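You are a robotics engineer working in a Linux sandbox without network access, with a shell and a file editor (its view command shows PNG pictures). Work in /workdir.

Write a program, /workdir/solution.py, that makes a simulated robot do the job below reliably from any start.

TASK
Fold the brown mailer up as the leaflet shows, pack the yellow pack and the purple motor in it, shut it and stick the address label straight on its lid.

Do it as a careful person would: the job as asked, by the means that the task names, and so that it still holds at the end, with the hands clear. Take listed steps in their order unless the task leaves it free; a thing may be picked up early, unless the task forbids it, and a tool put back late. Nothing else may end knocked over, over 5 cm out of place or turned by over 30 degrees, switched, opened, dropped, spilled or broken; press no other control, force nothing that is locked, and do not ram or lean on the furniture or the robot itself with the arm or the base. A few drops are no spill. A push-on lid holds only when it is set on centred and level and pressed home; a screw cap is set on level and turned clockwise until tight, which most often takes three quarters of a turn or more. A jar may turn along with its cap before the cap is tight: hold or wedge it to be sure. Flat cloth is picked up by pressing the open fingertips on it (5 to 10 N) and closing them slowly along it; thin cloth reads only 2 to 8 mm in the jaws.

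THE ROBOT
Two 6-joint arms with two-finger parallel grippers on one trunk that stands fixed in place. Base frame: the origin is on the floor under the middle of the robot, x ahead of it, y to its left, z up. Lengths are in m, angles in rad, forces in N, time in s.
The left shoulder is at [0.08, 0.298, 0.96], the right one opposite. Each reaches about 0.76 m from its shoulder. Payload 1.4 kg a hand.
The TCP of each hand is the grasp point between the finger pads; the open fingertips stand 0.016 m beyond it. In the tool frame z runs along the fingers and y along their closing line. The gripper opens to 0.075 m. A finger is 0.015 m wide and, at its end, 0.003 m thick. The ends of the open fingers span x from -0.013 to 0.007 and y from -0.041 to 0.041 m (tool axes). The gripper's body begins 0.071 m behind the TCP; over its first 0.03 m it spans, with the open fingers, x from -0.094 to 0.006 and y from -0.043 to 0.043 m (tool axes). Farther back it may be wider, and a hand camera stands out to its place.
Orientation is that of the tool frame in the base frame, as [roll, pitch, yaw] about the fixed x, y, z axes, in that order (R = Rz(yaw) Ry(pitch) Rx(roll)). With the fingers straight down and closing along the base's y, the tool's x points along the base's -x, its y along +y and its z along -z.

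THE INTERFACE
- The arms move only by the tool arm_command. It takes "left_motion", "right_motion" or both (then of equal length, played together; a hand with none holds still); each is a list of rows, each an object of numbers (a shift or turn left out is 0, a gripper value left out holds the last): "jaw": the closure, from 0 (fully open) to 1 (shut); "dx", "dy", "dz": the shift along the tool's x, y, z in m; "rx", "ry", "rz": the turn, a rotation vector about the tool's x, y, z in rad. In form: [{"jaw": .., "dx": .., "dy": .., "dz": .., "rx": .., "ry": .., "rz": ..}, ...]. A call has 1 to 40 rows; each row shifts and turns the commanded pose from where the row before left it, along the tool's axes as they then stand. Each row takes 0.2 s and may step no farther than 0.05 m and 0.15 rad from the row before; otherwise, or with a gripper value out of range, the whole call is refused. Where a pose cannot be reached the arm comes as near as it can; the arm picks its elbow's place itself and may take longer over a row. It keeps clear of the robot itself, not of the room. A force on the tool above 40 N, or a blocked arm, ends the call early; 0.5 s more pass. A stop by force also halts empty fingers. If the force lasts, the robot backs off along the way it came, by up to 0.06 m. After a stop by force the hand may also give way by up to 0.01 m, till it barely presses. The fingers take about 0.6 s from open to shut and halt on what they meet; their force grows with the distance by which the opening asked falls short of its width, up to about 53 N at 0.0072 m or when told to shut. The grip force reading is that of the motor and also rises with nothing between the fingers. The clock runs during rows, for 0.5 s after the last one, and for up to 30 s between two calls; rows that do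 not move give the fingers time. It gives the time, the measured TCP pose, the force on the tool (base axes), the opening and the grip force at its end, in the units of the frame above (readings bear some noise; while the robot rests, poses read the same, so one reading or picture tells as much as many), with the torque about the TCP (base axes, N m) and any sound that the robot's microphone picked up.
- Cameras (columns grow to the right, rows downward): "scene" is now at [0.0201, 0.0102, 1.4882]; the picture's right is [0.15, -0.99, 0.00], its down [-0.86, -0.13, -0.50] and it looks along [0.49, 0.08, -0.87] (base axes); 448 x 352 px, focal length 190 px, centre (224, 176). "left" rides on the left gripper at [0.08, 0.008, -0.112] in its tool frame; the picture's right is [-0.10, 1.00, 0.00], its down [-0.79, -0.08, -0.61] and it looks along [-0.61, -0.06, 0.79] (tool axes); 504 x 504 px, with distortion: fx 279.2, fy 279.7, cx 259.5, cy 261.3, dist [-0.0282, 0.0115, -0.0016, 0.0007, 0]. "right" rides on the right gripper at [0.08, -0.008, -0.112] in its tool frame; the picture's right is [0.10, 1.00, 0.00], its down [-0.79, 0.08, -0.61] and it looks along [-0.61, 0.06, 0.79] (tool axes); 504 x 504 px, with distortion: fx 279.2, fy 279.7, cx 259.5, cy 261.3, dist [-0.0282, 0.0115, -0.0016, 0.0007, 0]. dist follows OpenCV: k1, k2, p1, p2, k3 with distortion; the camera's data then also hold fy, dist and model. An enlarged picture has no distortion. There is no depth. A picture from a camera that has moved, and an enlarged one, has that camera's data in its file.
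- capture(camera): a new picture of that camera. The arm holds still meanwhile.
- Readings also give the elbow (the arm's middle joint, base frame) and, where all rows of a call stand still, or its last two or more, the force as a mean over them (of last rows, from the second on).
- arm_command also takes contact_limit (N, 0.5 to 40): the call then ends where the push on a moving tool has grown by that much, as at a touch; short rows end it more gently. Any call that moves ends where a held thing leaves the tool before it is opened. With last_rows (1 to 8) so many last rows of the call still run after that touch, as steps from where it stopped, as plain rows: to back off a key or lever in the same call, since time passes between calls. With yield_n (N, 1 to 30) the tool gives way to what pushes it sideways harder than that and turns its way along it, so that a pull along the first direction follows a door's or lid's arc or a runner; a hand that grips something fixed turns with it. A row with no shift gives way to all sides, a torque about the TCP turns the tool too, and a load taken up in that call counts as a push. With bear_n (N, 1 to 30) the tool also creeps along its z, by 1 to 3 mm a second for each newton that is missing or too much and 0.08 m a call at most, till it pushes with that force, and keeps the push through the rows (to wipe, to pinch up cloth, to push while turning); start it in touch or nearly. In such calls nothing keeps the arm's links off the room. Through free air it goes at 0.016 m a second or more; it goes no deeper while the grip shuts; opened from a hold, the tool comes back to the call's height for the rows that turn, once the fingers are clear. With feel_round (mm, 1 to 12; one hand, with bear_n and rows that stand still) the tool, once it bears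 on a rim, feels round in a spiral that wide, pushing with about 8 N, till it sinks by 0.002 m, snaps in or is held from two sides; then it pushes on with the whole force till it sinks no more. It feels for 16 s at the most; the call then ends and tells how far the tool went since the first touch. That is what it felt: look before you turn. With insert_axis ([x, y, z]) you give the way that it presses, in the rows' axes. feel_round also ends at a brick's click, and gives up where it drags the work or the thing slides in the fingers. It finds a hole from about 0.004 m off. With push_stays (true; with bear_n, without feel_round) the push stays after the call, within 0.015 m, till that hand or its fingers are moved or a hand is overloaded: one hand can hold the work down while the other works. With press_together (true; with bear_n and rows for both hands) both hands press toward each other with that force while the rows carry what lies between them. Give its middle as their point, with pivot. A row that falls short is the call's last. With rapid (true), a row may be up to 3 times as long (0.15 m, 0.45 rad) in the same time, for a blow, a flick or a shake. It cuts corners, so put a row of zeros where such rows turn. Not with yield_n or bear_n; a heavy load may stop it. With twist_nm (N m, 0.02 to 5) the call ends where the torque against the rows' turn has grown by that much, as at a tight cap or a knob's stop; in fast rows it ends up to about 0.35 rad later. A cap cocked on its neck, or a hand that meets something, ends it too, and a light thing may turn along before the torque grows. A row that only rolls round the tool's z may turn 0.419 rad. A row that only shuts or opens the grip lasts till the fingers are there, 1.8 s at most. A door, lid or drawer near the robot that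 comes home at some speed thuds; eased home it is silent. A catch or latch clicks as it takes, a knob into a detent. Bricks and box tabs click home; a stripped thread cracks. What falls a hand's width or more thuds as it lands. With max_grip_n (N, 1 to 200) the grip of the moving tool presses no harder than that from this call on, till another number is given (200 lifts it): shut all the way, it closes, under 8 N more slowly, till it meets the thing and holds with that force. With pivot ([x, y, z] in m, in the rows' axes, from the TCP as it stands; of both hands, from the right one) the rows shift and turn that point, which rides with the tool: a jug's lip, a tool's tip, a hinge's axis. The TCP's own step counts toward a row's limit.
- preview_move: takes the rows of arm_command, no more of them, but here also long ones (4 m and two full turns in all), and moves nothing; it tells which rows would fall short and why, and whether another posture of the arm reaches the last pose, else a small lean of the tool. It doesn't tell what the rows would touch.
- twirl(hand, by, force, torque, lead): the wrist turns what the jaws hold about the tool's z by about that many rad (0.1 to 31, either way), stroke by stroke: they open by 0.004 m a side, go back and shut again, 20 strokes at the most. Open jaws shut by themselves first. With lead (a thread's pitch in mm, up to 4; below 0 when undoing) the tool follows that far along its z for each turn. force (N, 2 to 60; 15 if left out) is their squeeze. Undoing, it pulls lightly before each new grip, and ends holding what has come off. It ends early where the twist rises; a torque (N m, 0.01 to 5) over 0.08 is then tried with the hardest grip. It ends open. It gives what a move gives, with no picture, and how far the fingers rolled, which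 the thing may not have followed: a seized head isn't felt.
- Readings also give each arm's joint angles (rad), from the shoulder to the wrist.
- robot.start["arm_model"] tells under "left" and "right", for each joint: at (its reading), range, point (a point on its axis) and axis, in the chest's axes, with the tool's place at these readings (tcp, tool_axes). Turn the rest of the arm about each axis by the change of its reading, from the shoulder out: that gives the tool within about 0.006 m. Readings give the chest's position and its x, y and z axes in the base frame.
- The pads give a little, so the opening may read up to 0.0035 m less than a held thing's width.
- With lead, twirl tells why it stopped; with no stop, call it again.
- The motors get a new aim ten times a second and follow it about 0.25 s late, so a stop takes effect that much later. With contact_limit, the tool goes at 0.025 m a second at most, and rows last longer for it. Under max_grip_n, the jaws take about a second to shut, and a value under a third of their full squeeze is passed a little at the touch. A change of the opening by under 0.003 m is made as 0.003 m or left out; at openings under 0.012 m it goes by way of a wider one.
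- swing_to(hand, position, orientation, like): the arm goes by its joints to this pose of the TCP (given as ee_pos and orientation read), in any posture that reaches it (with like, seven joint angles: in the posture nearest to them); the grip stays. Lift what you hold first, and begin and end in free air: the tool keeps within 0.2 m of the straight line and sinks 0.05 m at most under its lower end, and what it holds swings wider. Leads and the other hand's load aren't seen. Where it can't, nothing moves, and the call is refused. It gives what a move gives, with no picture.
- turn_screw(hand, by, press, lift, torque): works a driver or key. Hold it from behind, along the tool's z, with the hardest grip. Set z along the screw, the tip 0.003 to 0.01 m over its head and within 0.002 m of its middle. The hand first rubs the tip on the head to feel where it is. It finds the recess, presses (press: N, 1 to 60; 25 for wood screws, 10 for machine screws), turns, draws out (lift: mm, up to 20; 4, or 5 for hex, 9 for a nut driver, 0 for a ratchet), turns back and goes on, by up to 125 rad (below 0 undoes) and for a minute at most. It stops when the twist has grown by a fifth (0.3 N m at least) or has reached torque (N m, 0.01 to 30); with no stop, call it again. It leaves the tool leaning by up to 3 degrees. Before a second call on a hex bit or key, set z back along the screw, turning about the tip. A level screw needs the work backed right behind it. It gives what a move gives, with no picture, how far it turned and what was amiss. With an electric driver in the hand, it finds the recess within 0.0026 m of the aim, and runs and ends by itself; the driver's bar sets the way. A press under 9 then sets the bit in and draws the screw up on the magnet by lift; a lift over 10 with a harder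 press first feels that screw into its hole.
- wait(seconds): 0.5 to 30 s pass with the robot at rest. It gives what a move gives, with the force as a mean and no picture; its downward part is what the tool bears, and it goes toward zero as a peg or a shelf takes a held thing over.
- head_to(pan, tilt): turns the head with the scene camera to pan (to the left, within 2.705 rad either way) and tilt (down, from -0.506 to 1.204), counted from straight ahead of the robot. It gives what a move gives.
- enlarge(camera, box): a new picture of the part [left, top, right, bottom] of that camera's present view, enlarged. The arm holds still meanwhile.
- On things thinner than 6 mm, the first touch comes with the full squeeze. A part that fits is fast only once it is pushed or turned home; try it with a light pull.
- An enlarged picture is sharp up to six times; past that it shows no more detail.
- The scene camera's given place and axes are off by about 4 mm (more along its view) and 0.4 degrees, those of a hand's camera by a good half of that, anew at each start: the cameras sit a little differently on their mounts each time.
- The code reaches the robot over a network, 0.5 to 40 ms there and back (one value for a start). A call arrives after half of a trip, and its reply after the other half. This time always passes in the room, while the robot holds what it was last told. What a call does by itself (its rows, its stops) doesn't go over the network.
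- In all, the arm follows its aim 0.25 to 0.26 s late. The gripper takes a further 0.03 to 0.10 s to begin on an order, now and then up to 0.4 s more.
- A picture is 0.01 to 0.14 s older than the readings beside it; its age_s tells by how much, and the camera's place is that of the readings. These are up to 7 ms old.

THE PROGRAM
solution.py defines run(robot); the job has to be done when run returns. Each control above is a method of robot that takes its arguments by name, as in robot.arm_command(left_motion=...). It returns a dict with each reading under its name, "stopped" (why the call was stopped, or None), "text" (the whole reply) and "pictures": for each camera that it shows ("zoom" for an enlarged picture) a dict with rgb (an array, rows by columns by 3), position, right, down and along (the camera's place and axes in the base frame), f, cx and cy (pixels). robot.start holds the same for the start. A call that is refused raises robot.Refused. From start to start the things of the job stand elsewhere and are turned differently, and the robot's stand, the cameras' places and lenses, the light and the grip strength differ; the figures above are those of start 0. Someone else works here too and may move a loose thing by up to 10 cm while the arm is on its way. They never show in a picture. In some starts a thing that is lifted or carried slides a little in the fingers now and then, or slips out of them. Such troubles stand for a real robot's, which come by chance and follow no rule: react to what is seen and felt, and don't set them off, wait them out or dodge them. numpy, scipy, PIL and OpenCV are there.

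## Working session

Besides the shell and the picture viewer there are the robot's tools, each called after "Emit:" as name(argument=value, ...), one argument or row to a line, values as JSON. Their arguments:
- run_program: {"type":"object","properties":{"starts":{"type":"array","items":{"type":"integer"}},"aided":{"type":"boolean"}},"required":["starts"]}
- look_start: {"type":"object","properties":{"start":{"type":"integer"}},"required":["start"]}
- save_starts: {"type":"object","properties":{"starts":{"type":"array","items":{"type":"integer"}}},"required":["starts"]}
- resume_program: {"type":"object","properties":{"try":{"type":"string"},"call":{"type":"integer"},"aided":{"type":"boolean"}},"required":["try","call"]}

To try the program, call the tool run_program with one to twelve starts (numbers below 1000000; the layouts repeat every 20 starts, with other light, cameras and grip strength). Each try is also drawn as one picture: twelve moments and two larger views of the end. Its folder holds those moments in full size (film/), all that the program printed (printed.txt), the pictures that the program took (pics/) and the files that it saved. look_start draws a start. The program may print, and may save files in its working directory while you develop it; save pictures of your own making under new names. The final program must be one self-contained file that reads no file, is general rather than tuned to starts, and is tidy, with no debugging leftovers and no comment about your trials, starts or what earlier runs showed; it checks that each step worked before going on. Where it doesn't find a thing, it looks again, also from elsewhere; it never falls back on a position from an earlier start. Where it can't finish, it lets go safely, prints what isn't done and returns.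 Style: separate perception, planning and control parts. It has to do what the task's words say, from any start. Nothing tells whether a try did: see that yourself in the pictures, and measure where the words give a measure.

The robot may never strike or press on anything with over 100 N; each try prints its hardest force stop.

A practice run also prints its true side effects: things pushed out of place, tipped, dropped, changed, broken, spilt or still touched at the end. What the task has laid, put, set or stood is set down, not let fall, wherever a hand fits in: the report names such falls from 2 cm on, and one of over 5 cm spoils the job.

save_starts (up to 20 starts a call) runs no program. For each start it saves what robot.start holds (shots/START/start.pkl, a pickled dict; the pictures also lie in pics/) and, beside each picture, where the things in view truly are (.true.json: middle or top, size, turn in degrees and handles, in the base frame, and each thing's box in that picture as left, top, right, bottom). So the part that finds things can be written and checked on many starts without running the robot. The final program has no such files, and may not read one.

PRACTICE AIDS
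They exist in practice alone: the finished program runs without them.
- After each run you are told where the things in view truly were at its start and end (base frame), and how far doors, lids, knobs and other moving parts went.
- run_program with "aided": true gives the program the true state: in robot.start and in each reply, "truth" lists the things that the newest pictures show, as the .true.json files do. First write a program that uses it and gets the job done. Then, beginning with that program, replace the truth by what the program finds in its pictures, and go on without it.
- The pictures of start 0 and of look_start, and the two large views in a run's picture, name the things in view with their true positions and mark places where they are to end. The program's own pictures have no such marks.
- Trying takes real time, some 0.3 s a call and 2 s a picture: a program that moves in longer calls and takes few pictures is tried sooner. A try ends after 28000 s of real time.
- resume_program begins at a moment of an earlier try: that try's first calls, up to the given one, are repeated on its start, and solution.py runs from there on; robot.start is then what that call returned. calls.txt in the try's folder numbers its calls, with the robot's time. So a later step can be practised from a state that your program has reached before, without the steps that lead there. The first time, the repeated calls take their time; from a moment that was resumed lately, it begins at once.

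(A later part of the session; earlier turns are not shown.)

View /workdir/v/a.png

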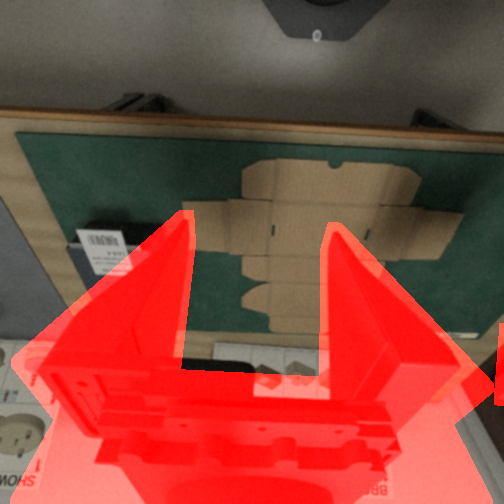

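Emit:
run_program(
  starts=[0,2,4,5,6,9,10,12,14,16,17,19],
  aided=true,
)

```text
start 0: the program ran to its end; ended at 104 s after 82 calls; force stops 0; side effects: none; picture: runs/072_start0/film.png
truly, at the start (base frame, m): brown mailer middle [0.392, 0.072, 0.75], turned -72.0 degrees; yellow pack middle [0.349, 0.377, 0.762], turned -173.0 degrees; brown mailer inside top [0.395, 0.073, 0.752], turned -72.0 degrees; purple motor middle [0.447, 0.414, 0.767], turned 127.0 degrees; address label middle [0.41, -0.261, 0.824], turned -90.0 degrees; brown mailer left inner wall middle [0.334, 0.25, 0.75], turned to -0.0 degrees (shut 90.0, open 0.0); brown mailer left wall top middle [0.345, 0.217, 0.75], turned to -0.0 degrees (shut 90.0, open 0.0); brown mailer right front ear middle [0.345, -0.051, 0.75], turned to -0.0 degrees (shut 90.0, open 0.0); brown mailer front wall middle [0.312, 0.046, 0.75], turned to 0.0 degrees (shut 90.0, open 0.0); brown mailer left outer wall middle [0.356, 0.182, 0.75], turned to -0.0 degrees (shut 90.0, open 0.0); brown mailer left back ear middle [0.439, 0.195, 0.75], turned to 0.0 degrees (shut 90.0, open 0.0); brown mailer left front ear middle [0.282, 0.144, 0.75], turned to -0.0 degrees (shut 90.0, open 0.0); brown mailer right outer wall middle [0.427, -0.038, 0.75], turned to 0.0 degrees (shut 90.0, open 0.0); brown mailer left lid wing middle [0.52, 0.214, 0.75], turned to 0.0 degrees (shut 90.0, open 0.0); brown mailer right wall top middle [0.439, -0.072, 0.75], turned to -0.0 degrees (shut 90.0, open 0.0); brown mailer right inner wall middle [0.449, -0.106, 0.75], turned to -0.0 degrees (shut 90.0, open 0.0)
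truly, at the end (base frame, m): brown mailer middle [0.392, 0.072, 0.75], turned -72.0 degrees; yellow pack middle [0.349, 0.377, 0.762], turned -173.0 degrees; brown mailer inside top [0.395, 0.073, 0.752], turned -72.0 degrees; purple motor middle [0.447, 0.414, 0.767], turned 127.0 degrees; address label middle [0.41, -0.261, 0.824], turned -90.0 degrees; label feeder middle [0.453, -0.26, 0.786], turned -90.0 degrees; brown mailer left inner wall middle [0.334, 0.25, 0.75], turned to -0.0 degrees (shut 90.0, open 0.0); brown mailer left wall top middle [0.345, 0.217, 0.75], turned to -0.0 degrees (shut 90.0, open 0.0); brown mailer left outer wall middle [0.356, 0.182, 0.75], turned to -0.0 degrees (shut 90.0, open 0.0); model lighthouse middle [0.59, -0.71, 0.866], turned -90.0 degrees; brown mailer left back ear middle [0.439, 0.195, 0.75], turned to 0.0 degrees (shut 90.0, open 0.0); teal platter middle [0.59, -0.71, 0.814], turned -90.0 degrees; brown mailer left front ear middle [0.282, 0.144, 0.75], turned to -0.0 degrees (shut 90.0, open 0.0); brown mailer left lid wing middle [0.52, 0.214, 0.75], turned to 0.0 degrees (shut 90.0, open 0.0)
truly, parts that move: brown mailer left inner wall turns from 90 (shut) to 0 (open) degrees: -0 at the start, -0 to -0 on the way, -0 at the end; brown mailer left wall top turns from 90 (shut) to 0 (open) degrees: -0 at the start, -0 to -0 on the way, -0 at the end; brown mailer right front ear turns from 90 (shut) to 0 (open) degrees: -0 at the start, -0 to -0 on the way, -0 at the end; brown mailer front wall turns from 90 (shut) to 0 (open) degrees: 0 at the start, 0 to 0 on the way, 0 at the end; brown mailer left outer wall turns from 90 (shut) to 0 (open) degrees: -0 at the start, -0 to -0 on the way, -0 at the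 end; brown mailer left back ear turns from 90 (shut) to 0 (open) degrees: 0 at the start, 0 to 0 on the way, 0 at the end; brown mailer left front ear turns from 90 (shut) to 0 (open) degrees: -0 at the start, -0 to -0 on the way, -0 at the end; brown mailer right outer wall turns from 90 (shut) to 0 (open) degrees: 0 at the start, 0 to 0 on the way, 0 at the end

start 2: the program ran to its end; ended at 103 s after 82 calls; force stops 0; side effects: none; picture: runs/072_start2/film.png
truly, at the start (base frame, m): brown mailer middle [0.483, 0.034, 0.75], turned 43.0 degrees; yellow pack middle [0.574, 0.303, 0.762], turned -67.0 degrees; brown mailer inside top [0.481, 0.037, 0.752], turned 43.0 degrees; purple motor middle [0.33, 0.331, 0.767], turned 87.0 degrees; address label middle [0.416, -0.242, 0.824], turned -90.0 degrees; brown mailer left inner wall middle [0.347, -0.094, 0.75], turned to -0.0 degrees (shut 90.0, open 0.0); brown mailer tuck flap middle [0.316, 0.213, 0.75], turned to -0.0 degrees (shut 90.0, open 0.0); brown mailer left wall top middle [0.373, -0.07, 0.75], turned to -0.0 degrees (shut 90.0, open 0.0); brown mailer lid middle [0.37, 0.156, 0.75], turned to -0.0 degrees (shut 90.0, open 0.0); brown mailer left outer wall middle [0.399, -0.045, 0.75], turned to -0.0 degrees (shut 90.0, open 0.0); brown mailer right lid wing middle [0.44, 0.221, 0.75], turned to 0.0 degrees (shut 90.0, open 0.0); brown mailer left back ear middle [0.352, 0.024, 0.75], turned to 0.0 degrees (shut 90.0, open 0.0); brown mailer left lid wing middle [0.3, 0.09, 0.75], turned to 0.0 degrees (shut 90.0, open 0.0); brown mailer back wall middle [0.426, 0.096, 0.75], turned to -0.0 degrees (shut 90.0, open 0.0); brown mailer left front ear middle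 [0.465, -0.096, 0.75], turned to -0.0 degrees (shut 90.0, open 0.0); brown mailer right back ear middle [0.502, 0.164, 0.75], turned to 0.0 degrees (shut 90.0, open 0.0)
truly, at the end (base frame, m): brown mailer middle [0.483, 0.034, 0.75], turned 43.0 degrees; yellow pack middle [0.574, 0.303, 0.762], turned -67.0 degrees; brown mailer inside top [0.481, 0.037, 0.752], turned 43.0 degrees; purple motor middle [0.33, 0.331, 0.767], turned 87.0 degrees; address label middle [0.416, -0.242, 0.824], turned -90.0 degrees; label feeder middle [0.459, -0.242, 0.786], turned -90.0 degrees; brown mailer tuck flap middle [0.316, 0.213, 0.75], turned to -0.0 degrees (shut 90.0, open 0.0); brown mailer right lid wing middle [0.44, 0.221, 0.75], turned to 0.0 degrees (shut 90.0, open 0.0); model lighthouse middle [0.59, -0.71, 0.866], turned -90.0 degrees; teal platter middle [0.59, -0.71, 0.814], turned -90.0 degrees; brown mailer lid middle [0.37, 0.156, 0.75], turned to -0.0 degrees (shut 90.0, open 0.0)
truly, parts that move: brown mailer left inner wall turns from 90 (shut) to 0 (open) degrees: -0 at the start, -0 to -0 on the way, -0 at the end; brown mailer tuck flap turns from 90 (shut) to 0 (open) degrees: -0 at the start, -0 to -0 on the way, -0 at the end; brown mailer left wall top turns from 90 (shut) to 0 (open) degrees: -0 at the start, -0 to -0 on the way, -0 at the end; brown mailer lid turns from 90 (shut) to 0 (open) degrees: -0 at the start, -0 to -0 on the way, -0 at the end; brown mailer left outer wall turns from 90 (shut) to 0 (open) degrees: -0 at the start, -0 to -0 on the way, -0 at the end; brown mailer right lid wing turns from 90 (shut) to 0 (open) degrees: 0 at the start, 0 to 0 on the way, 0 at the end; brown mailer left back ear turns from 90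 (shut) to 0 (open) degrees: 0 at the start, 0 to 0 on the way, 0 at the end; brown mailer left lid wing turns from 90 (shut) to 0 (open) degrees: 0 at the start, 0 to 0 on the way, 0 at the end

start 4: the program ran to its end; ended at 108 s after 83 calls; force stops 0; side effects: none; picture: runs/072_start4/film.png
truly, at the start (base frame, m): brown mailer middle [0.358, 0.193, 0.75], turned -90.0 degrees; yellow pack middle [0.531, 0.51, 0.762], turned 68.0 degrees; brown mailer inside top [0.362, 0.193, 0.752], turned -90.0 degrees; purple motor middle [0.263, 0.405, 0.767], turned 130.0 degrees; address label middle [0.358, -0.122, 0.824], turned -90.0 degrees; brown mailer right front ear middle [0.275, 0.091, 0.75], turned to -0.0 degrees (shut 90.0, open 0.0); brown mailer left inner wall middle [0.359, 0.38, 0.75], turned to -0.0 degrees (shut 90.0, open 0.0); brown mailer left wall top middle [0.359, 0.345, 0.75], turned to -0.0 degrees (shut 90.0, open 0.0); brown mailer right wall top middle [0.357, 0.041, 0.75], turned to -0.0 degrees (shut 90.0, open 0.0); brown mailer right inner wall middle [0.356, 0.006, 0.75], turned to -0.0 degrees (shut 90.0, open 0.0); brown mailer right outer wall middle [0.357, 0.077, 0.75], turned to 0.0 degrees (shut 90.0, open 0.0); brown mailer left outer wall middle [0.359, 0.309, 0.75], turned to -0.0 degrees (shut 90.0, open 0.0); brown mailer left front ear middle [0.276, 0.296, 0.75], turned to -0.0 degrees (shut 90.0, open 0.0); brown mailer left back ear middle [0.441, 0.295, 0.75], turned to 0.0 degrees (shut 90.0, open 0.0); brown mailer front wall middle [0.274, 0.194, 0.75], turned to 0.0 degrees (shut 90.0, open 0.0); label feeder middle [0.401, -0.122, 0.786], turned -90.0 degrees
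truly, at the end (base frame, m): brown mailer middle [0.358, 0.193, 0.75], turned -90.0 degrees; yellow pack middle [0.531, 0.51, 0.762], turned 68.0 degrees; brown mailer inside top [0.362, 0.193, 0.752], turned -90.0 degrees; purple motor middle [0.263, 0.405, 0.767], turned 130.0 degrees; address label middle [0.358, -0.122, 0.824], turned -90.0 degrees; brown mailer left inner wall middle [0.359, 0.38, 0.75], turned to -0.0 degrees (shut 90.0, open 0.0); brown mailer left wall top middle [0.359, 0.345, 0.75], turned to -0.0 degrees (shut 90.0, open 0.0); brown mailer left front ear middle [0.276, 0.296, 0.75], turned to -0.0 degrees (shut 90.0, open 0.0); brown mailer left outer wall middle [0.359, 0.309, 0.75], turned to -0.0 degrees (shut 90.0, open 0.0); model lighthouse middle [0.54, -0.61, 0.866], turned -90.0 degrees; teal platter middle [0.54, -0.61, 0.814], turned -90.0 degrees; brown mailer left back ear middle [0.441, 0.295, 0.75], turned to 0.0 degrees (shut 90.0, open 0.0); brown mailer front wall middle [0.274, 0.194, 0.75], turned to 0.0 degrees (shut 90.0, open 0.0); brown mailer left lid wing middle [0.525, 0.287, 0.75], turned to 0.0 degrees (shut 90.0, open 0.0); label feeder middle [0.401, -0.122, 0.786], turned -90.0 degrees; parcel board middle [0.433, 0.192, 0.744], turned -90.0 degrees
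truly, parts that move: brown mailer right front ear turns from 90 (shut) to 0 (open) degrees: -0 at the start, -0 to -0 on the way, -0 at the end; brown mailer left inner wall turns from 90 (shut) to 0 (open) degrees: -0 at the start, -0 to -0 on the way, -0 at the end; brown mailer left wall top turns from 90 (shut) to 0 (open) degrees: -0 at the start, -0 to -0 on the way, -0 at the end; brown mailer right wall top turns from 90 (shut) to 0 (open) degrees: -0 at the start, -0 to -0 on the way, -0 at the end; brown mailer right inner wall turns from 90 (shut) to 0 (open) degrees: -0 at the start, -0 to -0 on the way, -0 at the end; brown mailer right outer wall turns from 90 (shut) to 0 (open) degrees: 0 at the start, 0 to 0 on the way, 0 at the end; brown mailer left outer wall turns from 90 (shut) to 0 (open) degrees: -0 at the start, -0 to -0 on the way, -0 at the end; brown mailer left front ear turns from 90 (shut) to 0 (open) degrees: -0 at the start, -0 to -0 on the way, -0 at the end

start 5: the program ran to its end; ended at 110 s after 82 calls; force stops 0; side effects: none; picture: runs/072_start5/film.png
truly, at the start (base frame, m): brown mailer middle [0.429, 0.019, 0.75], turned -107.0 degrees; yellow pack middle [0.436, 0.324, 0.762], turned 61.0 degrees; brown mailer inside top [0.433, 0.018, 0.752], turned -107.0 degrees; purple motor middle [0.647, 0.181, 0.767], turned -150.0 degrees; address label middle [0.461, -0.305, 0.824], turned -90.0 degrees; brown mailer left front ear middle [0.379, 0.141, 0.75], turned to -0.0 degrees (shut 90.0, open 0.0); brown mailer front wall middle [0.349, 0.043, 0.75], turned to 0.0 degrees (shut 90.0, open 0.0); brown mailer right front ear middle [0.321, -0.055, 0.75], turned to -0.0 degrees (shut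 90.0, open 0.0); brown mailer right inner wall middle [0.376, -0.16, 0.75], turned to -0.0 degrees (shut 90.0, open 0.0); brown mailer right wall top middle [0.386, -0.126, 0.75], turned to -0.0 degrees (shut 90.0, open 0.0); brown mailer left outer wall middle [0.462, 0.131, 0.75], turned to -0.0 degrees (shut 90.0, open 0.0); brown mailer right outer wall middle [0.396, -0.092, 0.75], turned to 0.0 degrees (shut 90.0, open 0.0); brown mailer left wall top middle [0.473, 0.165, 0.75], turned to -0.0 degrees (shut 90.0, open 0.0); brown mailer left inner wall middle [0.483, 0.199, 0.75], turned to -0.0 degrees (shut 90.0, open 0.0); brown mailer right back ear middle [0.479, -0.102, 0.75], turned to 0.0 degrees (shut 90.0, open 0.0); brown mailer left back ear middle [0.538, 0.094, 0.75], turned to 0.0 degrees (shut 90.0, open 0.0)
truly, at the end (base frame, m): brown mailer middle [0.429, 0.019, 0.75], turned -107.0 degrees; yellow pack middle [0.436, 0.324, 0.762], turned 61.0 degrees; brown mailer inside top [0.433, 0.018, 0.752], turned -107.0 degrees; purple motor middle [0.647, 0.181, 0.767], turned -150.0 degrees; address label middle [0.461, -0.305, 0.824], turned -90.0 degrees; label feeder middle [0.504, -0.305, 0.786], turned -90.0 degrees; brown mailer right inner wall middle [0.376, -0.16, 0.75], turned to -0.0 degrees (shut 90.0, open 0.0); brown mailer right wall top middle [0.386, -0.126, 0.75], turned to -0.0 degrees (shut 90.0, open 0.0); brown mailer left inner wall middle [0.483, 0.199, 0.75], turned to -0.0 degrees (shut 90.0, open 0.0); brown mailer left front ear middle [0.379, 0.141, 0.75], turned to -0.0 degrees (shut 90.0, open 0.0)
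truly, parts that move: brown mailer left front ear turns from 90 (shut) to 0 (open) degrees: -0 at the start, -0 to -0 on the way, -0 at the end; brown mailer front wall turns from 90 (shut) to 0 (open) degrees: 0 at the start, 0 to 0 on the way, 0 at the end; brown mailer right front ear turns from 90 (shut) to 0 (open) degrees: -0 at the start, -0 to -0 on the way, -0 at the end; brown mailer right inner wall turns from 90 (shut) to 0 (open) degrees: -0 at the start, -0 to -0 on the way, -0 at the end; brown mailer right wall top turns from 90 (shut) to 0 (open) degrees: -0 at the start, -0 to -0 on the way, -0 at the end; brown mailer left outer wall turns from 90 (shut) to 0 (open) degrees: -0 at the start, -0 to -0 on the way, -0 at the end; brown mailer right outer wall turns from 90 (shut) to 0 (open) degrees: 0 at the start, 0 to 0 on the way, 0 at the end; brown mailer left wall top turns from 90 (shut) to 0 (open) degrees: -0 at the start, -0 to -0 on the way, -0 at the end

start 6: the program ran to its end; ended at 28 s after 28 calls; force stops 0; side effects: none; picture: runs/072_start6/film.png
truly, at the start (base frame, m): brown mailer middle [0.463, 0.009, 0.75], turned -90.0 degrees; yellow pack middle [0.546, 0.196, 0.762], turned 177.0 degrees; brown mailer inside top [0.467, 0.009, 0.752], turned -90.0 degrees; purple motor middle [0.432, 0.369, 0.767], turned 90.0 degrees; address label middle [0.467, -0.306, 0.824], turned -90.0 degrees; brown mailer right front ear middle [0.381, -0.094, 0.75], turned to -0.0 degrees (shut 90.0, open 0.0); brown mailer front wall middle [0.38, 0.009, 0.75], turned to 0.0 degrees (shut 90.0, open 0.0); brown mailer right outer wall middle [0.463, -0.107, 0.75], turned to 0.0 degrees (shut 90.0, open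 0.0); brown mailer right wall top middle [0.464, -0.143, 0.75], turned to -0.0 degrees (shut 90.0, open 0.0); brown mailer right inner wall middle [0.464, -0.178, 0.75], turned to -0.0 degrees (shut 90.0, open 0.0); brown mailer left front ear middle [0.38, 0.111, 0.75], turned to -0.0 degrees (shut 90.0, open 0.0); brown mailer right back ear middle [0.546, -0.093, 0.75], turned to 0.0 degrees (shut 90.0, open 0.0); parcel board middle [0.538, 0.009, 0.744], turned -90.0 degrees; brown mailer back wall middle [0.547, 0.009, 0.75], turned to -0.0 degrees (shut 90.0, open 0.0); label feeder middle [0.51, -0.306, 0.786], turned -90.0 degrees; brown mailer left outer wall middle [0.463, 0.125, 0.75], turned to -0.0 degrees (shut 90.0, open 0.0)
truly, at the end (base frame, m): brown mailer middle [0.463, 0.009, 0.75], turned -90.0 degrees; yellow pack middle [0.546, 0.196, 0.762], turned 177.0 degrees; brown mailer inside top [0.467, 0.009, 0.752], turned -90.0 degrees; purple motor middle [0.432, 0.369, 0.767], turned 90.0 degrees; address label middle [0.467, -0.306, 0.824], turned -90.0 degrees; brown mailer left wall top middle [0.463, 0.161, 0.75], turned to -0.0 degrees (shut 90.0, open 0.0); brown mailer left outer wall middle [0.463, 0.125, 0.75], turned to -0.0 degrees (shut 90.0, open 0.0); brown mailer left inner wall middle [0.463, 0.196, 0.75], turned to -0.0 degrees (shut 90.0, open 0.0); brown mailer left back ear middle [0.546, 0.112, 0.75], turned to 0.0 degrees (shut 90.0, open 0.0); brown mailer left front ear middle [0.38, 0.111, 0.75], turned to -0.0 degrees (shut 90.0, open 0.0); brown mailer left lid wing middle [0.629, 0.105, 0.75], turned to 0.0 degrees (shut 90.0, open 0.0); brown mailer back wall middle [0.547, 0.009, 0.75], turned to -0.0 degrees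 (shut 90.0, open 0.0); parcel board middle [0.538, 0.009, 0.744], turned -90.0 degrees; brown mailer front wall middle [0.38, 0.009, 0.75], turned to 0.0 degrees (shut 90.0, open 0.0); brown mailer lid middle [0.63, 0.009, 0.75], turned to -0.0 degrees (shut 90.0, open 0.0); brown mailer right back ear middle [0.546, -0.093, 0.75], turned to 0.0 degrees (shut 90.0, open 0.0)
truly, parts that move: brown mailer right front ear turns from 90 (shut) to 0 (open) degrees: -0 at the start, -0 to -0 on the way, -0 at the end; brown mailer front wall turns from 90 (shut) to 0 (open) degrees: 0 at the start, 0 to 0 on the way, 0 at the end; brown mailer right outer wall turns from 90 (shut) to 0 (open) degrees: 0 at the start, 0 to 0 on the way, 0 at the end; brown mailer right wall top turns from 90 (shut) to 0 (open) degrees: -0 at the start, -0 to -0 on the way, -0 at the end; brown mailer right inner wall turns from 90 (shut) to 0 (open) degrees: -0 at the start, -0 to -0 on the way, -0 at the end; brown mailer left front ear turns from 90 (shut) to 0 (open) degrees: -0 at the start, -0 to -0 on the way, -0 at the end; brown mailer right back ear turns from 90 (shut) to 0 (open) degrees: 0 at the start, 0 to 0 on the way, 0 at the end; brown mailer back wall turns from 90 (shut) to 0 (open) degrees: -0 at the start, -0 to -0 on the way, -0 at the end
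EXC

start 9: the program ran to its end; ended at 104 s after 83 calls; force stops 0; side effects: none; picture: runs/072_start9/film.png
truly, at the start (base frame, m): brown mailer middle [0.363, 0.134, 0.75], turned -89.0 degrees; yellow pack middle [0.534, 0.344, 0.762], turned -34.0 degrees; brown mailer inside top [0.367, 0.134, 0.752], turned -89.0 degrees; purple motor middle [0.433, 0.469, 0.767], turned 104.0 degrees; address label middle [0.368, -0.181, 0.824], turned -89.0 degrees; brown mailer right front ear middle [0.281, 0.03, 0.75], turned to -0.0 degrees (shut 90.0, open 0.0); brown mailer right outer wall middle [0.364, 0.018, 0.75], turned to 0.0 degrees (shut 90.0, open 0.0); brown mailer front wall middle [0.279, 0.133, 0.75], turned to 0.0 degrees (shut 90.0, open 0.0); brown mailer right wall top middle [0.364, -0.018, 0.75], turned to -0.0 degrees (shut 90.0, open 0.0); brown mailer right inner wall middle [0.364, -0.053, 0.75], turned to -0.0 degrees (shut 90.0, open 0.0); brown mailer left front ear middle [0.279, 0.235, 0.75], turned to -0.0 degrees (shut 90.0, open 0.0); brown mailer left wall top middle [0.361, 0.285, 0.75], turned to -0.0 degrees (shut 90.0, open 0.0); brown mailer left outer wall middle [0.362, 0.25, 0.75], turned to -0.0 degrees (shut 90.0, open 0.0); brown mailer left inner wall middle [0.361, 0.32, 0.75], turned to -0.0 degrees (shut 90.0, open 0.0); brown mailer right back ear middle [0.446, 0.032, 0.75], turned to 0.0 degrees (shut 90.0, open 0.0); parcel board middle [0.438, 0.134, 0.744], turned -89.0 degrees
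truly, at the end (base frame, m): brown mailer middle [0.363, 0.134, 0.75], turned -89.0 degrees; yellow pack middle [0.534, 0.344, 0.762], turned -34.0 degrees; brown mailer inside top [0.367, 0.134, 0.752], turned -89.0 degrees; purple motor middle [0.433, 0.469, 0.767], turned 104.0 degrees; address label middle [0.368, -0.181, 0.824], turned -89.0 degrees; brown mailer left inner wall middle [0.361, 0.32, 0.75], turned to -0.0 degrees (shut 90.0, open 0.0); model lighthouse middle [0.54, -0.61, 0.866], turned -90.0 degrees; brown mailer left wall top middle [0.361, 0.285, 0.75], turned to -0.0 degrees (shut 90.0, open 0.0); teal platter middle [0.54, -0.61, 0.814], turned -90.0 degrees; brown mailer left outer wall middle [0.362, 0.25, 0.75], turned to -0.0 degrees (shut 90.0, open 0.0); brown mailer left front ear middle [0.279, 0.235, 0.75], turned to -0.0 degrees (shut 90.0, open 0.0); label feeder middle [0.411, -0.181, 0.786], turned -89.0 degrees; brown mailer left back ear middle [0.444, 0.237, 0.75], turned to 0.0 degrees (shut 90.0, open 0.0); brown mailer left lid wing middle [0.528, 0.231, 0.75], turned to 0.0 degrees (shut 90.0, open 0.0); brown mailer front wall middle [0.279, 0.133, 0.75], turned to 0.0 degrees (shut 90.0, open 0.0)
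truly, parts that move: brown mailer right front ear turns from 90 (shut) to 0 (open) degrees: -0 at the start, -0 to -0 on the way, -0 at the end; brown mailer right outer wall turns from 90 (shut) to 0 (open) degrees: 0 at the start, 0 to 0 on the way, 0 at the end; brown mailer front wall turns from 90 (shut) to 0 (open) degrees: 0 at the start, 0 to 0 on the way, 0 at the end; brown mailer right wall top turns from 90 (shut) to 0 (open) degrees: -0 at the start, -0 to -0 on the way, -0 at the end; brown mailer right inner wall turns from 90 (shut) to 0 (open) degrees: -0 at the start, -0 to -0 on the way, -0 at the end; brown mailer left front ear turns from 90 (shut) to 0 (open) degrees: -0 at the start, -0 to -0 on the way, -0 at the end; brown mailer left wall top turns from 90 (shut) to 0 (open) degrees: -0 at the start, -0 to -0 on the way, -0 at the end; brown mailer left outer wall turns from 90 (shut) to 0 (open) degrees: -0 at the start, -0 to -0 on the way, -0 at the end

start 10: the program ran to its end; ended at 104 s after 82 calls; force stops 0; side effects: none; picture: runs/072_start10/film.png
truly, at the start (base frame, m): brown mailer middle [0.478, 0.103, 0.75], turned -151.0 degrees; yellow pack middle [0.351, 0.312, 0.762], turned 62.0 degrees; brown mailer inside top [0.48, 0.1, 0.752], turned -151.0 degrees; purple motor middle [0.451, 0.385, 0.767], turned 142.0 degrees; address label middle [0.412, -0.273, 0.824], turned -90.0 degrees; brown mailer right inner wall middle [0.314, 0.014, 0.75], turned to -0.0 degrees (shut 90.0, open 0.0); brown mailer right wall top middle [0.345, 0.03, 0.75], turned to -0.0 degrees (shut 90.0, open 0.0); brown mailer right outer wall middle [0.377, 0.048, 0.75], turned to 0.0 degrees (shut 90.0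, open 0.0); brown mailer right front ear middle [0.349, 0.127, 0.75], turned to -0.0 degrees (shut 90.0, open 0.0); brown mailer right back ear middle [0.428, -0.018, 0.75], turned to 0.0 degrees (shut 90.0, open 0.0); brown mailer front wall middle [0.438, 0.177, 0.75], turned to 0.0 degrees (shut 90.0, open 0.0); brown mailer right lid wing middle [0.474, -0.088, 0.75], turned to 0.0 degrees (shut 90.0, open 0.0); parcel board middle [0.483, 0.042, 0.744], turned -90.0 degrees; brown mailer left front ear middle [0.529, 0.225, 0.75], turned to -0.0 degrees (shut 90.0, open 0.0); brown mailer back wall middle [0.519, 0.03, 0.75], turned to -0.0 degrees (shut 90.0, open 0.0); label feeder middle [0.455, -0.273, 0.786], turned -90.0 degrees
truly, at the end (base frame, m): brown mailer middle [0.478, 0.103, 0.75], turned -151.0 degrees; yellow pack middle [0.351, 0.312, 0.762], turned 62.0 degrees; brown mailer inside top [0.48, 0.1, 0.752], turned -151.0 degrees; purple motor middle [0.451, 0.385, 0.767], turned 142.0 degrees; address label middle [0.412, -0.273, 0.824], turned -90.0 degrees; label feeder middle [0.455, -0.273, 0.786], turned -90.0 degrees; model lighthouse middle [0.59, -0.71, 0.866], turned -90.0 degrees; teal platter middle [0.59, -0.71, 0.814], turned -90.0 degrees; new white coupler middle [0.59, -0.71, 0.794], turned -90.0 degrees; brown mailer front wall middle [0.438, 0.177, 0.75], turned to 0.0 degrees (shut 90.0, open 0.0); brown mailer left front ear middle [0.529, 0.225, 0.75], turned to -0.0 degrees (shut 90.0, open 0.0); brown mailer right front ear middle [0.349, 0.127, 0.75], turned to -0.0 degrees (shut 90.0, open 0.0)
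truly, parts that move: brown mailer right inner wall turns from 90 (shut) to 0 (open) degrees: -0 at the start, -0 to -0 on the way, -0 at the end; brown mailer right wall top turns from 90 (shut) to 0 (open) degrees: -0 at the start, -0 to -0 on the way, -0 at the end; brown mailer right outer wall turns from 90 (shut) to 0 (open) degrees: 0 at the start, 0 to 0 on the way, 0 at the end; brown mailer right front ear turns from 90 (shut) to 0 (open) degrees: -0 at the start, -0 to -0 on the way, -0 at the end; brown mailer right back ear turns from 90 (shut) to 0 (open) degrees: 0 at the start, 0 to 0 on the way, 0 at the end; brown mailer front wall turns from 90 (shut) to 0 (open) degrees: 0 at the start, 0 to 0 on the way, 0 at the end; brown mailer right lid wing turns from 90 (shut) to 0 (open) degrees: 0 at the start, 0 to 0 on the way, 0 at the end; brown mailer left front ear turns from 90 (shut) to 0 (open) degrees: -0 at the start, -0 to -0 on the way, -0 at the end

start 12: the program ran to its end; ended at 107 s after 82 calls; force stops 0; side effects: none; picture: runs/072_start12/film.png
truly, at the start (base frame, m): brown mailer middle [0.357, 0.029, 0.75], turned -91.0 degrees; yellow pack middle [0.504, 0.251, 0.762], turned -137.0 degrees; brown mailer inside top [0.361, 0.029, 0.752], turned -91.0 degrees; purple motor middle [0.288, 0.35, 0.767], turned 112.0 degrees; address label middle [0.355, -0.286, 0.824], turned -91.0 degrees; brown mailer right front ear middle [0.273, -0.072, 0.75], turned to -0.0 degrees (shut 90.0, open 0.0); brown mailer left inner wall middle [0.36, 0.216, 0.75], turned to -0.0 degrees (shut 90.0, open 0.0); brown mailer left wall top middle [0.359, 0.181, 0.75], turned to -0.0 degrees (shut 90.0, open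 0.0); brown mailer front wall middle [0.273, 0.031, 0.75], turned to 0.0 degrees (shut 90.0, open 0.0); brown mailer right outer wall middle [0.355, -0.087, 0.75], turned to 0.0 degrees (shut 90.0, open 0.0); brown mailer left outer wall middle [0.359, 0.145, 0.75], turned to -0.0 degrees (shut 90.0, open 0.0); brown mailer left front ear middle [0.276, 0.133, 0.75], turned to -0.0 degrees (shut 90.0, open 0.0); brown mailer right wall top middle [0.355, -0.122, 0.75], turned to -0.0 degrees (shut 90.0, open 0.0); brown mailer right inner wall middle [0.354, -0.157, 0.75], turned to -0.0 degrees (shut 90.0, open 0.0); brown mailer left back ear middle [0.441, 0.131, 0.75], turned to 0.0 degrees (shut 90.0, open 0.0); brown mailer right back ear middle [0.438, -0.074, 0.75], turned to 0.0 degrees (shut 90.0, open 0.0)
truly, at the end (base frame, m): brown mailer middle [0.357, 0.029, 0.75], turned -91.0 degrees; yellow pack middle [0.504, 0.251, 0.762], turned -137.0 degrees; brown mailer inside top [0.361, 0.029, 0.752], turned -91.0 degrees; purple motor middle [0.288, 0.35, 0.767], turned 112.0 degrees; address label middle [0.355, -0.286, 0.824], turned -91.0 degrees; label feeder middle [0.398, -0.286, 0.786], turned -91.0 degrees; model lighthouse middle [0.54, -0.71, 0.866], turned -90.0 degrees; brown mailer left inner wall middle [0.36, 0.216, 0.75], turned to -0.0 degrees (shut 90.0, open 0.0); teal platter middle [0.54, -0.71, 0.814], turned -90.0 degrees; brown mailer right inner wall middle [0.354, -0.157, 0.75], turned to -0.0 degrees (shut 90.0, open 0.0); brown mailer left wall top middle [0.359, 0.181, 0.75], turned to -0.0 degrees (shut 90.0, open 0.0); brown mailer right wall top middle [0.355, -0.122, 0.75], turned to -0.0 degrees (shut 90.0, open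 0.0); brown mailer left outer wall middle [0.359, 0.145, 0.75], turned to -0.0 degrees (shut 90.0, open 0.0); brown mailer left front ear middle [0.276, 0.133, 0.75], turned to -0.0 degrees (shut 90.0, open 0.0)
truly, parts that move: brown mailer right front ear turns from 90 (shut) to 0 (open) degrees: -0 at the start, -0 to -0 on the way, -0 at the end; brown mailer left inner wall turns from 90 (shut) to 0 (open) degrees: -0 at the start, -0 to -0 on the way, -0 at the end; brown mailer left wall top turns from 90 (shut) to 0 (open) degrees: -0 at the start, -0 to -0 on the way, -0 at the end; brown mailer front wall turns from 90 (shut) to 0 (open) degrees: 0 at the start, 0 to 0 on the way, 0 at the end; brown mailer right outer wall turns from 90 (shut) to 0 (open) degrees: 0 at the start, 0 to 0 on the way, 0 at the end; brown mailer left outer wall turns from 90 (shut) to 0 (open) degrees: -0 at the start, -0 to -0 on the way, -0 at the end; brown mailer left front ear turns from 90 (shut) to 0 (open) degrees: -0 at the start, -0 to -0 on the way, -0 at the end; brown mailer right wall top turns from 90 (shut) to 0 (open) degrees: -0 at the start, -0 to -0 on the way, -0 at the end

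start 14: the program ran to its end; ended at 107 s after 82 calls; force stops 0; side effects: none; picture: runs/072_start14/film.png
truly, at the start (base frame, m): brown mailer middle [0.462, -0.015, 0.75], turned -90.0 degrees; yellow pack middle [0.548, 0.306, 0.762], turned 172.0 degrees; brown mailer inside top [0.466, -0.015, 0.752], turned -90.0 degrees; purple motor middle [0.434, 0.329, 0.767], turned 100.0 degrees; address label middle [0.468, -0.33, 0.824], turned -90.0 degrees; brown mailer left front ear middle [0.379, 0.087, 0.75], turned to -0.0 degrees (shut 90.0, open 0.0); label feeder middle [0.511, -0.33, 0.786], turned -90.0 degrees; brown mailer front wall middle [0.379, -0.016, 0.75], turned to 0.0 degrees (shut 90.0, open 0.0); brown mailer left outer wall middle [0.461, 0.101, 0.75], turned to -0.0 degrees (shut 90.0, open 0.0); brown mailer left wall top middle [0.461, 0.136, 0.75], turned to -0.0 degrees (shut 90.0, open 0.0); brown mailer left inner wall middle [0.461, 0.171, 0.75], turned to -0.0 degrees (shut 90.0, open 0.0); brown mailer right inner wall middle [0.464, -0.202, 0.75], turned to -0.0 degrees (shut 90.0, open 0.0); brown mailer right front ear middle [0.381, -0.119, 0.75], turned to -0.0 degrees (shut 90.0, open 0.0); brown mailer right wall top middle [0.464, -0.167, 0.75], turned to -0.0 degrees (shut 90.0, open 0.0); brown mailer left back ear middle [0.544, 0.088, 0.75], turned to 0.0 degrees (shut 90.0, open 0.0); parcel board middle [0.537, -0.015, 0.744], turned -90.0 degrees
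truly, at the end (base frame, m): brown mailer middle [0.462, -0.015, 0.75], turned -90.0 degrees; yellow pack middle [0.548, 0.306, 0.762], turned 172.0 degrees; brown mailer inside top [0.466, -0.015, 0.752], turned -90.0 degrees; purple motor middle [0.434, 0.329, 0.767], turned 100.0 degrees; address label middle [0.468, -0.33, 0.824], turned -90.0 degrees; label feeder middle [0.511, -0.33, 0.786], turned -90.0 degrees; brown mailer right inner wall middle [0.464, -0.202, 0.75], turned to -0.0 degrees (shut 90.0, open 0.0); brown mailer right wall top middle [0.464, -0.167, 0.75], turned to -0.0 degrees (shut 90.0, open 0.0); brown mailer right front ear middle [0.381, -0.119, 0.75], turned to -0.0 degrees (shut 90.0, open 0.0)
truly, parts that move: brown mailer left front ear turns from 90 (shut) to 0 (open) degrees: -0 at the start, -0 to -0 on the way, -0 at the end; brown mailer front wall turns from 90 (shut) to 0 (open) degrees: 0 at the start, 0 to 0 on the way, 0 at the end; brown mailer left outer wall turns from 90 (shut) to 0 (open) degrees: -0 at the start, -0 to -0 on the way, -0 at the end; brown mailer left wall top turns from 90 (shut) to 0 (open) degrees: -0 at the start, -0 to -0 on the way, -0 at the end; brown mailer left inner wall turns from 90 (shut) to 0 (open) degrees: -0 at the start, -0 to -0 on the way, -0 at the end; brown mailer right inner wall turns from 90 (shut) to 0 (open) degrees: -0 at the start, -0 to -0 on the way, -0 at the end; brown mailer right front ear turns from 90 (shut) to 0 (open) degrees: -0 at the start, -0 to -0 on the way, -0 at the end; brown mailer right wall top turns from 90 (shut) to 0 (open) degrees: -0 at the start, -0 to -0 on the way, -0 at the end

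start 16: the program ran to its end; ended at 106 s after 81 calls; force stops 0; side effects: none; picture: runs/072_start16/film.png
truly, at the start (base frame, m): brown mailer middle [0.463, 0.169, 0.75], turned -91.0 degrees; yellow pack middle [0.624, 0.355, 0.762], turned -179.0 degrees; brown mailer inside top [0.467, 0.169, 0.752], turned -91.0 degrees; purple motor middle [0.509, 0.501, 0.767], turned -86.0 degrees; address label middle [0.463, -0.146, 0.824], turned -91.0 degrees; brown mailer left front ear middle [0.381, 0.273, 0.75], turned to -0.0 degrees (shut 90.0, open 0.0); brown mailer right front ear middle [0.379, 0.068, 0.75], turned to -0.0 degrees (shut 90.0, open 0.0); brown mailer left inner wall middle [0.465, 0.356, 0.75], turned to -0.0 degrees (shut 90.0, open 0.0); brown mailer left wall top middle [0.464, 0.321, 0.75], turned to -0.0 degrees (shut 90.0, open 0.0); brown mailer left outer wall middle [0.464, 0.285, 0.75], turned to -0.0 degrees (shut 90.0, open 0.0); brown mailer right inner wall middle [0.461, -0.017, 0.75], turned to -0.0 degrees (shut 90.0, open 0.0); brown mailer right wall top middle [0.462, 0.018, 0.75], turned to -0.0 degrees (shut 90.0, open 0.0); brown mailer right outer wall middle [0.462, 0.053, 0.75], turned to 0.0 degrees (shut 90.0, open 0.0); brown mailer front wall middle [0.379, 0.17, 0.75], turned to 0.0 degrees (shut 90.0, open 0.0); brown mailer left back ear middle [0.546, 0.271, 0.75], turned to 0.0 degrees (shut 90.0, open 0.0); label feeder middle [0.506, -0.146, 0.786], turned -91.0 degrees
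truly, at the end (base frame, m): brown mailer middle [0.463, 0.169, 0.75], turned -91.0 degrees; yellow pack middle [0.624, 0.355, 0.762], turned -179.0 degrees; brown mailer inside top [0.467, 0.169, 0.752], turned -91.0 degrees; purple motor middle [0.509, 0.501, 0.767], turned -86.0 degrees; address label middle [0.463, -0.146, 0.824], turned -91.0 degrees; brown mailer left inner wall middle [0.465, 0.356, 0.75], turned to -0.0 degrees (shut 90.0, open 0.0); brown mailer left front ear middle [0.381, 0.273, 0.75], turned to -0.0 degrees (shut 90.0, open 0.0); brown mailer left wall top middle [0.464, 0.321, 0.75], turned to -0.0 degrees (shut 90.0, open 0.0); brown mailer left outer wall middle [0.464, 0.285, 0.75], turned to -0.0 degrees (shut 90.0, open 0.0); model lighthouse middle [0.64, -0.61, 0.866], turned -90.0 degrees; teal platter middle [0.64, -0.61, 0.814], turned -90.0 degrees; brown mailer front wall middle [0.379, 0.17, 0.75], turned to 0.0 degrees (shut 90.0, open 0.0); brown mailer left back ear middle [0.546, 0.271, 0.75], turned to 0.0 degrees (shut 90.0, open 0.0); label feeder middle [0.506, -0.146, 0.786], turned -91.0 degrees
truly, parts that move: brown mailer left front ear turns from 90 (shut) to 0 (open) degrees: -0 at the start, -0 to -0 on the way, -0 at the end; brown mailer right front ear turns from 90 (shut) to 0 (open) degrees: -0 at the start, -0 to -0 on the way, -0 at the end; brown mailer left inner wall turns from 90 (shut) to 0 (open) degrees: -0 at the start, -0 to -0 on the way, -0 at the end; brown mailer left wall top turns from 90 (shut) to 0 (open) degrees: -0 at the start, -0 to -0 on the way, -0 at the end; brown mailer left outer wall turns from 90 (shut) to 0 (open) degrees: -0 at the start, -0 to -0 on the way, -0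 at the end; brown mailer right inner wall turns from 90 (shut) to 0 (open) degrees: -0 at the start, -0 to -0 on the way, -0 at the end; brown mailer right wall top turns from 90 (shut) to 0 (open) degrees: -0 at the start, -0 to -0 on the way, -0 at the end; brown mailer right outer wall turns from 90 (shut) to 0 (open) degrees: 0 at the start, 0 to 0 on the way, 0 at the end

start 17: the program ran to its end; ended at 108 s after 81 calls; force stops 0; side effects: none; picture: runs/072_start17/film.png
truly, at the start (base frame, m): brown mailer middle [0.519, -0.087, 0.75], turned 32.0 degrees; yellow pack middle [0.679, 0.183, 0.762], turned -111.0 degrees; brown mailer inside top [0.517, -0.084, 0.752], turned 32.0 degrees; purple motor middle [0.427, 0.308, 0.767], turned 130.0 degrees; address label middle [0.468, -0.375, 0.824], turned -90.0 degrees; brown mailer left inner wall middle [0.361, -0.186, 0.75], turned to -0.0 degrees (shut 90.0, open 0.0); brown mailer left wall top middle [0.39, -0.168, 0.75], turned to -0.0 degrees (shut 90.0, open 0.0); brown mailer left back ear middle [0.388, -0.072, 0.75], turned to 0.0 degrees (shut 90.0, open 0.0); brown mailer left outer wall middle [0.421, -0.149, 0.75], turned to -0.0 degrees (shut 90.0, open 0.0); brown mailer left lid wing middle [0.35, 0.003, 0.75], turned to 0.0 degrees (shut 90.0, open 0.0); brown mailer left front ear middle [0.476, -0.211, 0.75], turned to -0.0 degrees (shut 90.0, open 0.0); brown mailer tuck flap middle [0.389, 0.121, 0.75], turned to -0.0 degrees (shut 90.0, open 0.0); brown mailer back wall middle [0.474, -0.016, 0.75], turned to -0.0 degrees (shut 90.0, open 0.0); brown mailer lid middle [0.431, 0.054, 0.75], turned to -0.0 degrees (shut 90.0, open 0.0); parcel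 board middle [0.54, -0.06, 0.744], turned -90.0 degrees; brown mailer front wall middle [0.563, -0.158, 0.75], turned to 0.0 degrees (shut 90.0, open 0.0)
truly, at the end (base frame, m): brown mailer middle [0.519, -0.087, 0.75], turned 32.0 degrees; yellow pack middle [0.679, 0.183, 0.762], turned -111.0 degrees; brown mailer inside top [0.517, -0.084, 0.752], turned 32.0 degrees; purple motor middle [0.427, 0.308, 0.767], turned 130.0 degrees; address label middle [0.468, -0.375, 0.824], turned -90.0 degrees; label feeder middle [0.511, -0.375, 0.786], turned -90.0 degrees; brown mailer left inner wall middle [0.361, -0.186, 0.75], turned to -0.0 degrees (shut 90.0, open 0.0); brown mailer left wall top middle [0.39, -0.168, 0.75], turned to -0.0 degrees (shut 90.0, open 0.0); brown mailer left front ear middle [0.476, -0.211, 0.75], turned to -0.0 degrees (shut 90.0, open 0.0); brown mailer left outer wall middle [0.421, -0.149, 0.75], turned to -0.0 degrees (shut 90.0, open 0.0)
truly, parts that move: brown mailer left inner wall turns from 90 (shut) to 0 (open) degrees: -0 at the start, -0 to -0 on the way, -0 at the end; brown mailer left wall top turns from 90 (shut) to 0 (open) degrees: -0 at the start, -0 to -0 on the way, -0 at the end; brown mailer left back ear turns from 90 (shut) to 0 (open) degrees: 0 at the start, 0 to 0 on the way, 0 at the end; brown mailer left outer wall turns from 90 (shut) to 0 (open) degrees: -0 at the start, -0 to -0 on the way, -0 at the end; brown mailer left lid wing turns from 90 (shut) to 0 (open) degrees: 0 at the start, 0 to 0 on the way, 0 at the end; brown mailer left front ear turns from 90 (shut) to 0 (open) degrees: -0 at the start, -0 to -0 on the way, -0 at the end; brown mailer tuck flap turns from 90 (shut) to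 0 (open) degrees: -0 at the start, -0 to -0 on the way, -0 at the end; brown mailer back wall turns from 90 (shut) to 0 (open) degrees: -0 at the start, -0 to -0 on the way, -0 at the end

start 19: the program ran to its end; ended at 110 s after 81 calls; force stops 0; side effects: none; picture: runs/072_start19/film.png
truly, at the start (base frame, m): brown mailer middle [0.402, -0.1, 0.75], turned -69.0 degrees; yellow pack middle [0.479, 0.215, 0.762], turned 52.0 degrees; brown mailer inside top [0.406, -0.098, 0.752], turned -69.0 degrees; purple motor middle [0.346, 0.281, 0.767], turned 150.0 degrees; address label middle [0.414, -0.394, 0.824], turned -89.0 degrees; brown mailer front wall middle [0.324, -0.13, 0.75], turned to 0.0 degrees (shut 90.0, open 0.0); brown mailer right front ear middle [0.362, -0.225, 0.75], turned to -0.0 degrees (shut 90.0, open 0.0); brown mailer left inner wall middle [0.334, 0.074, 0.75], turned to -0.0 degrees (shut 90.0, open 0.0); brown mailer left wall top middle [0.347, 0.042, 0.75], turned to -0.0 degrees (shut 90.0, open 0.0); brown mailer left front ear middle [0.288, -0.034, 0.75], turned to -0.0 degrees (shut 90.0, open 0.0); brown mailer left outer wall middle [0.36, 0.008, 0.75], turned to -0.0 degrees (shut 90.0, open 0.0); brown mailer right outer wall middle [0.444, -0.208, 0.75], turned to 0.0 degrees (shut 90.0, open 0.0); brown mailer right wall top middle [0.457, -0.241, 0.75], turned to -0.0 degrees (shut 90.0, open 0.0); brown mailer back wall middle [0.48, -0.069, 0.75], turned to -0.0 degrees (shut 90.0, open 0.0); brown mailer left back ear middle [0.442, 0.026, 0.75], turned to 0.0 degrees (shut 90.0, open 0.0); parcel board middle [0.483, -0.078, 0.744], turned -89.0 degrees
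truly, at the end (base frame, m): brown mailer middle [0.402, -0.1, 0.75], turned -69.0 degrees; yellow pack middle [0.479, 0.215, 0.762], turned 52.0 degrees; brown mailer inside top [0.406, -0.098, 0.752], turned -69.0 degrees; purple motor middle [0.346, 0.281, 0.767], turned 150.0 degrees; address label middle [0.414, -0.394, 0.824], turned -89.0 degrees; label feeder middle [0.457, -0.393, 0.786], turned -89.0 degrees; brown mailer right front ear middle [0.362, -0.225, 0.75], turned to -0.0 degrees (shut 90.0, open 0.0); brown mailer right inner wall middle [0.47, -0.274, 0.75], turned to -0.0 degrees (shut 90.0, open 0.0); brown mailer right wall top middle [0.457, -0.241, 0.75], turned to -0.0 degrees (shut 90.0, open 0.0); brown mailer right outer wall middle [0.444, -0.208, 0.75], turned to 0.0 degrees (shut 90.0, open 0.0); brown mailer front wall middle [0.324, -0.13, 0.75], turned to 0.0 degrees (shut 90.0, open 0.0); brown mailer right back ear middle [0.516, -0.165, 0.75], turned to 0.0 degrees (shut 90.0, open 0.0)
truly, parts that move: brown mailer front wall turns from 90 (shut) to 0 (open) degrees: 0 at the start, 0 to 0 on the way, 0 at the end; brown mailer right front ear turns from 90 (shut) to 0 (open) degrees: -0 at the start, -0 to -0 on the way, -0 at the end; brown mailer left inner wall turns from 90 (shut) to 0 (open) degrees: -0 at the start, -0 to -0 on the way, -0 at the end; brown mailer left wall top turns from 90 (shut) to 0 (open) degrees: -0 at the start, -0 to -0 on the way, -0 at the end; brown mailer left front ear turns from 90 (shut) to 0 (open) degrees: -0 at the start, -0 to -0 on the way, -0 at the end; brown mailer left outer wall turns from 90 (shut) to 0 (open) degrees: -0 at the start, -0 to -0 on the way, -0 at the end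; brown mailer right outer wall turns from 90 (shut) to 0 (open) degrees: 0 at the start, 0 to 0 on the way, 0 at the end; brown mailer right wall top turns from 90 (shut) to 0 (open) degrees: -0 at the start, -0 to -0 on the way, -0 at the end
```

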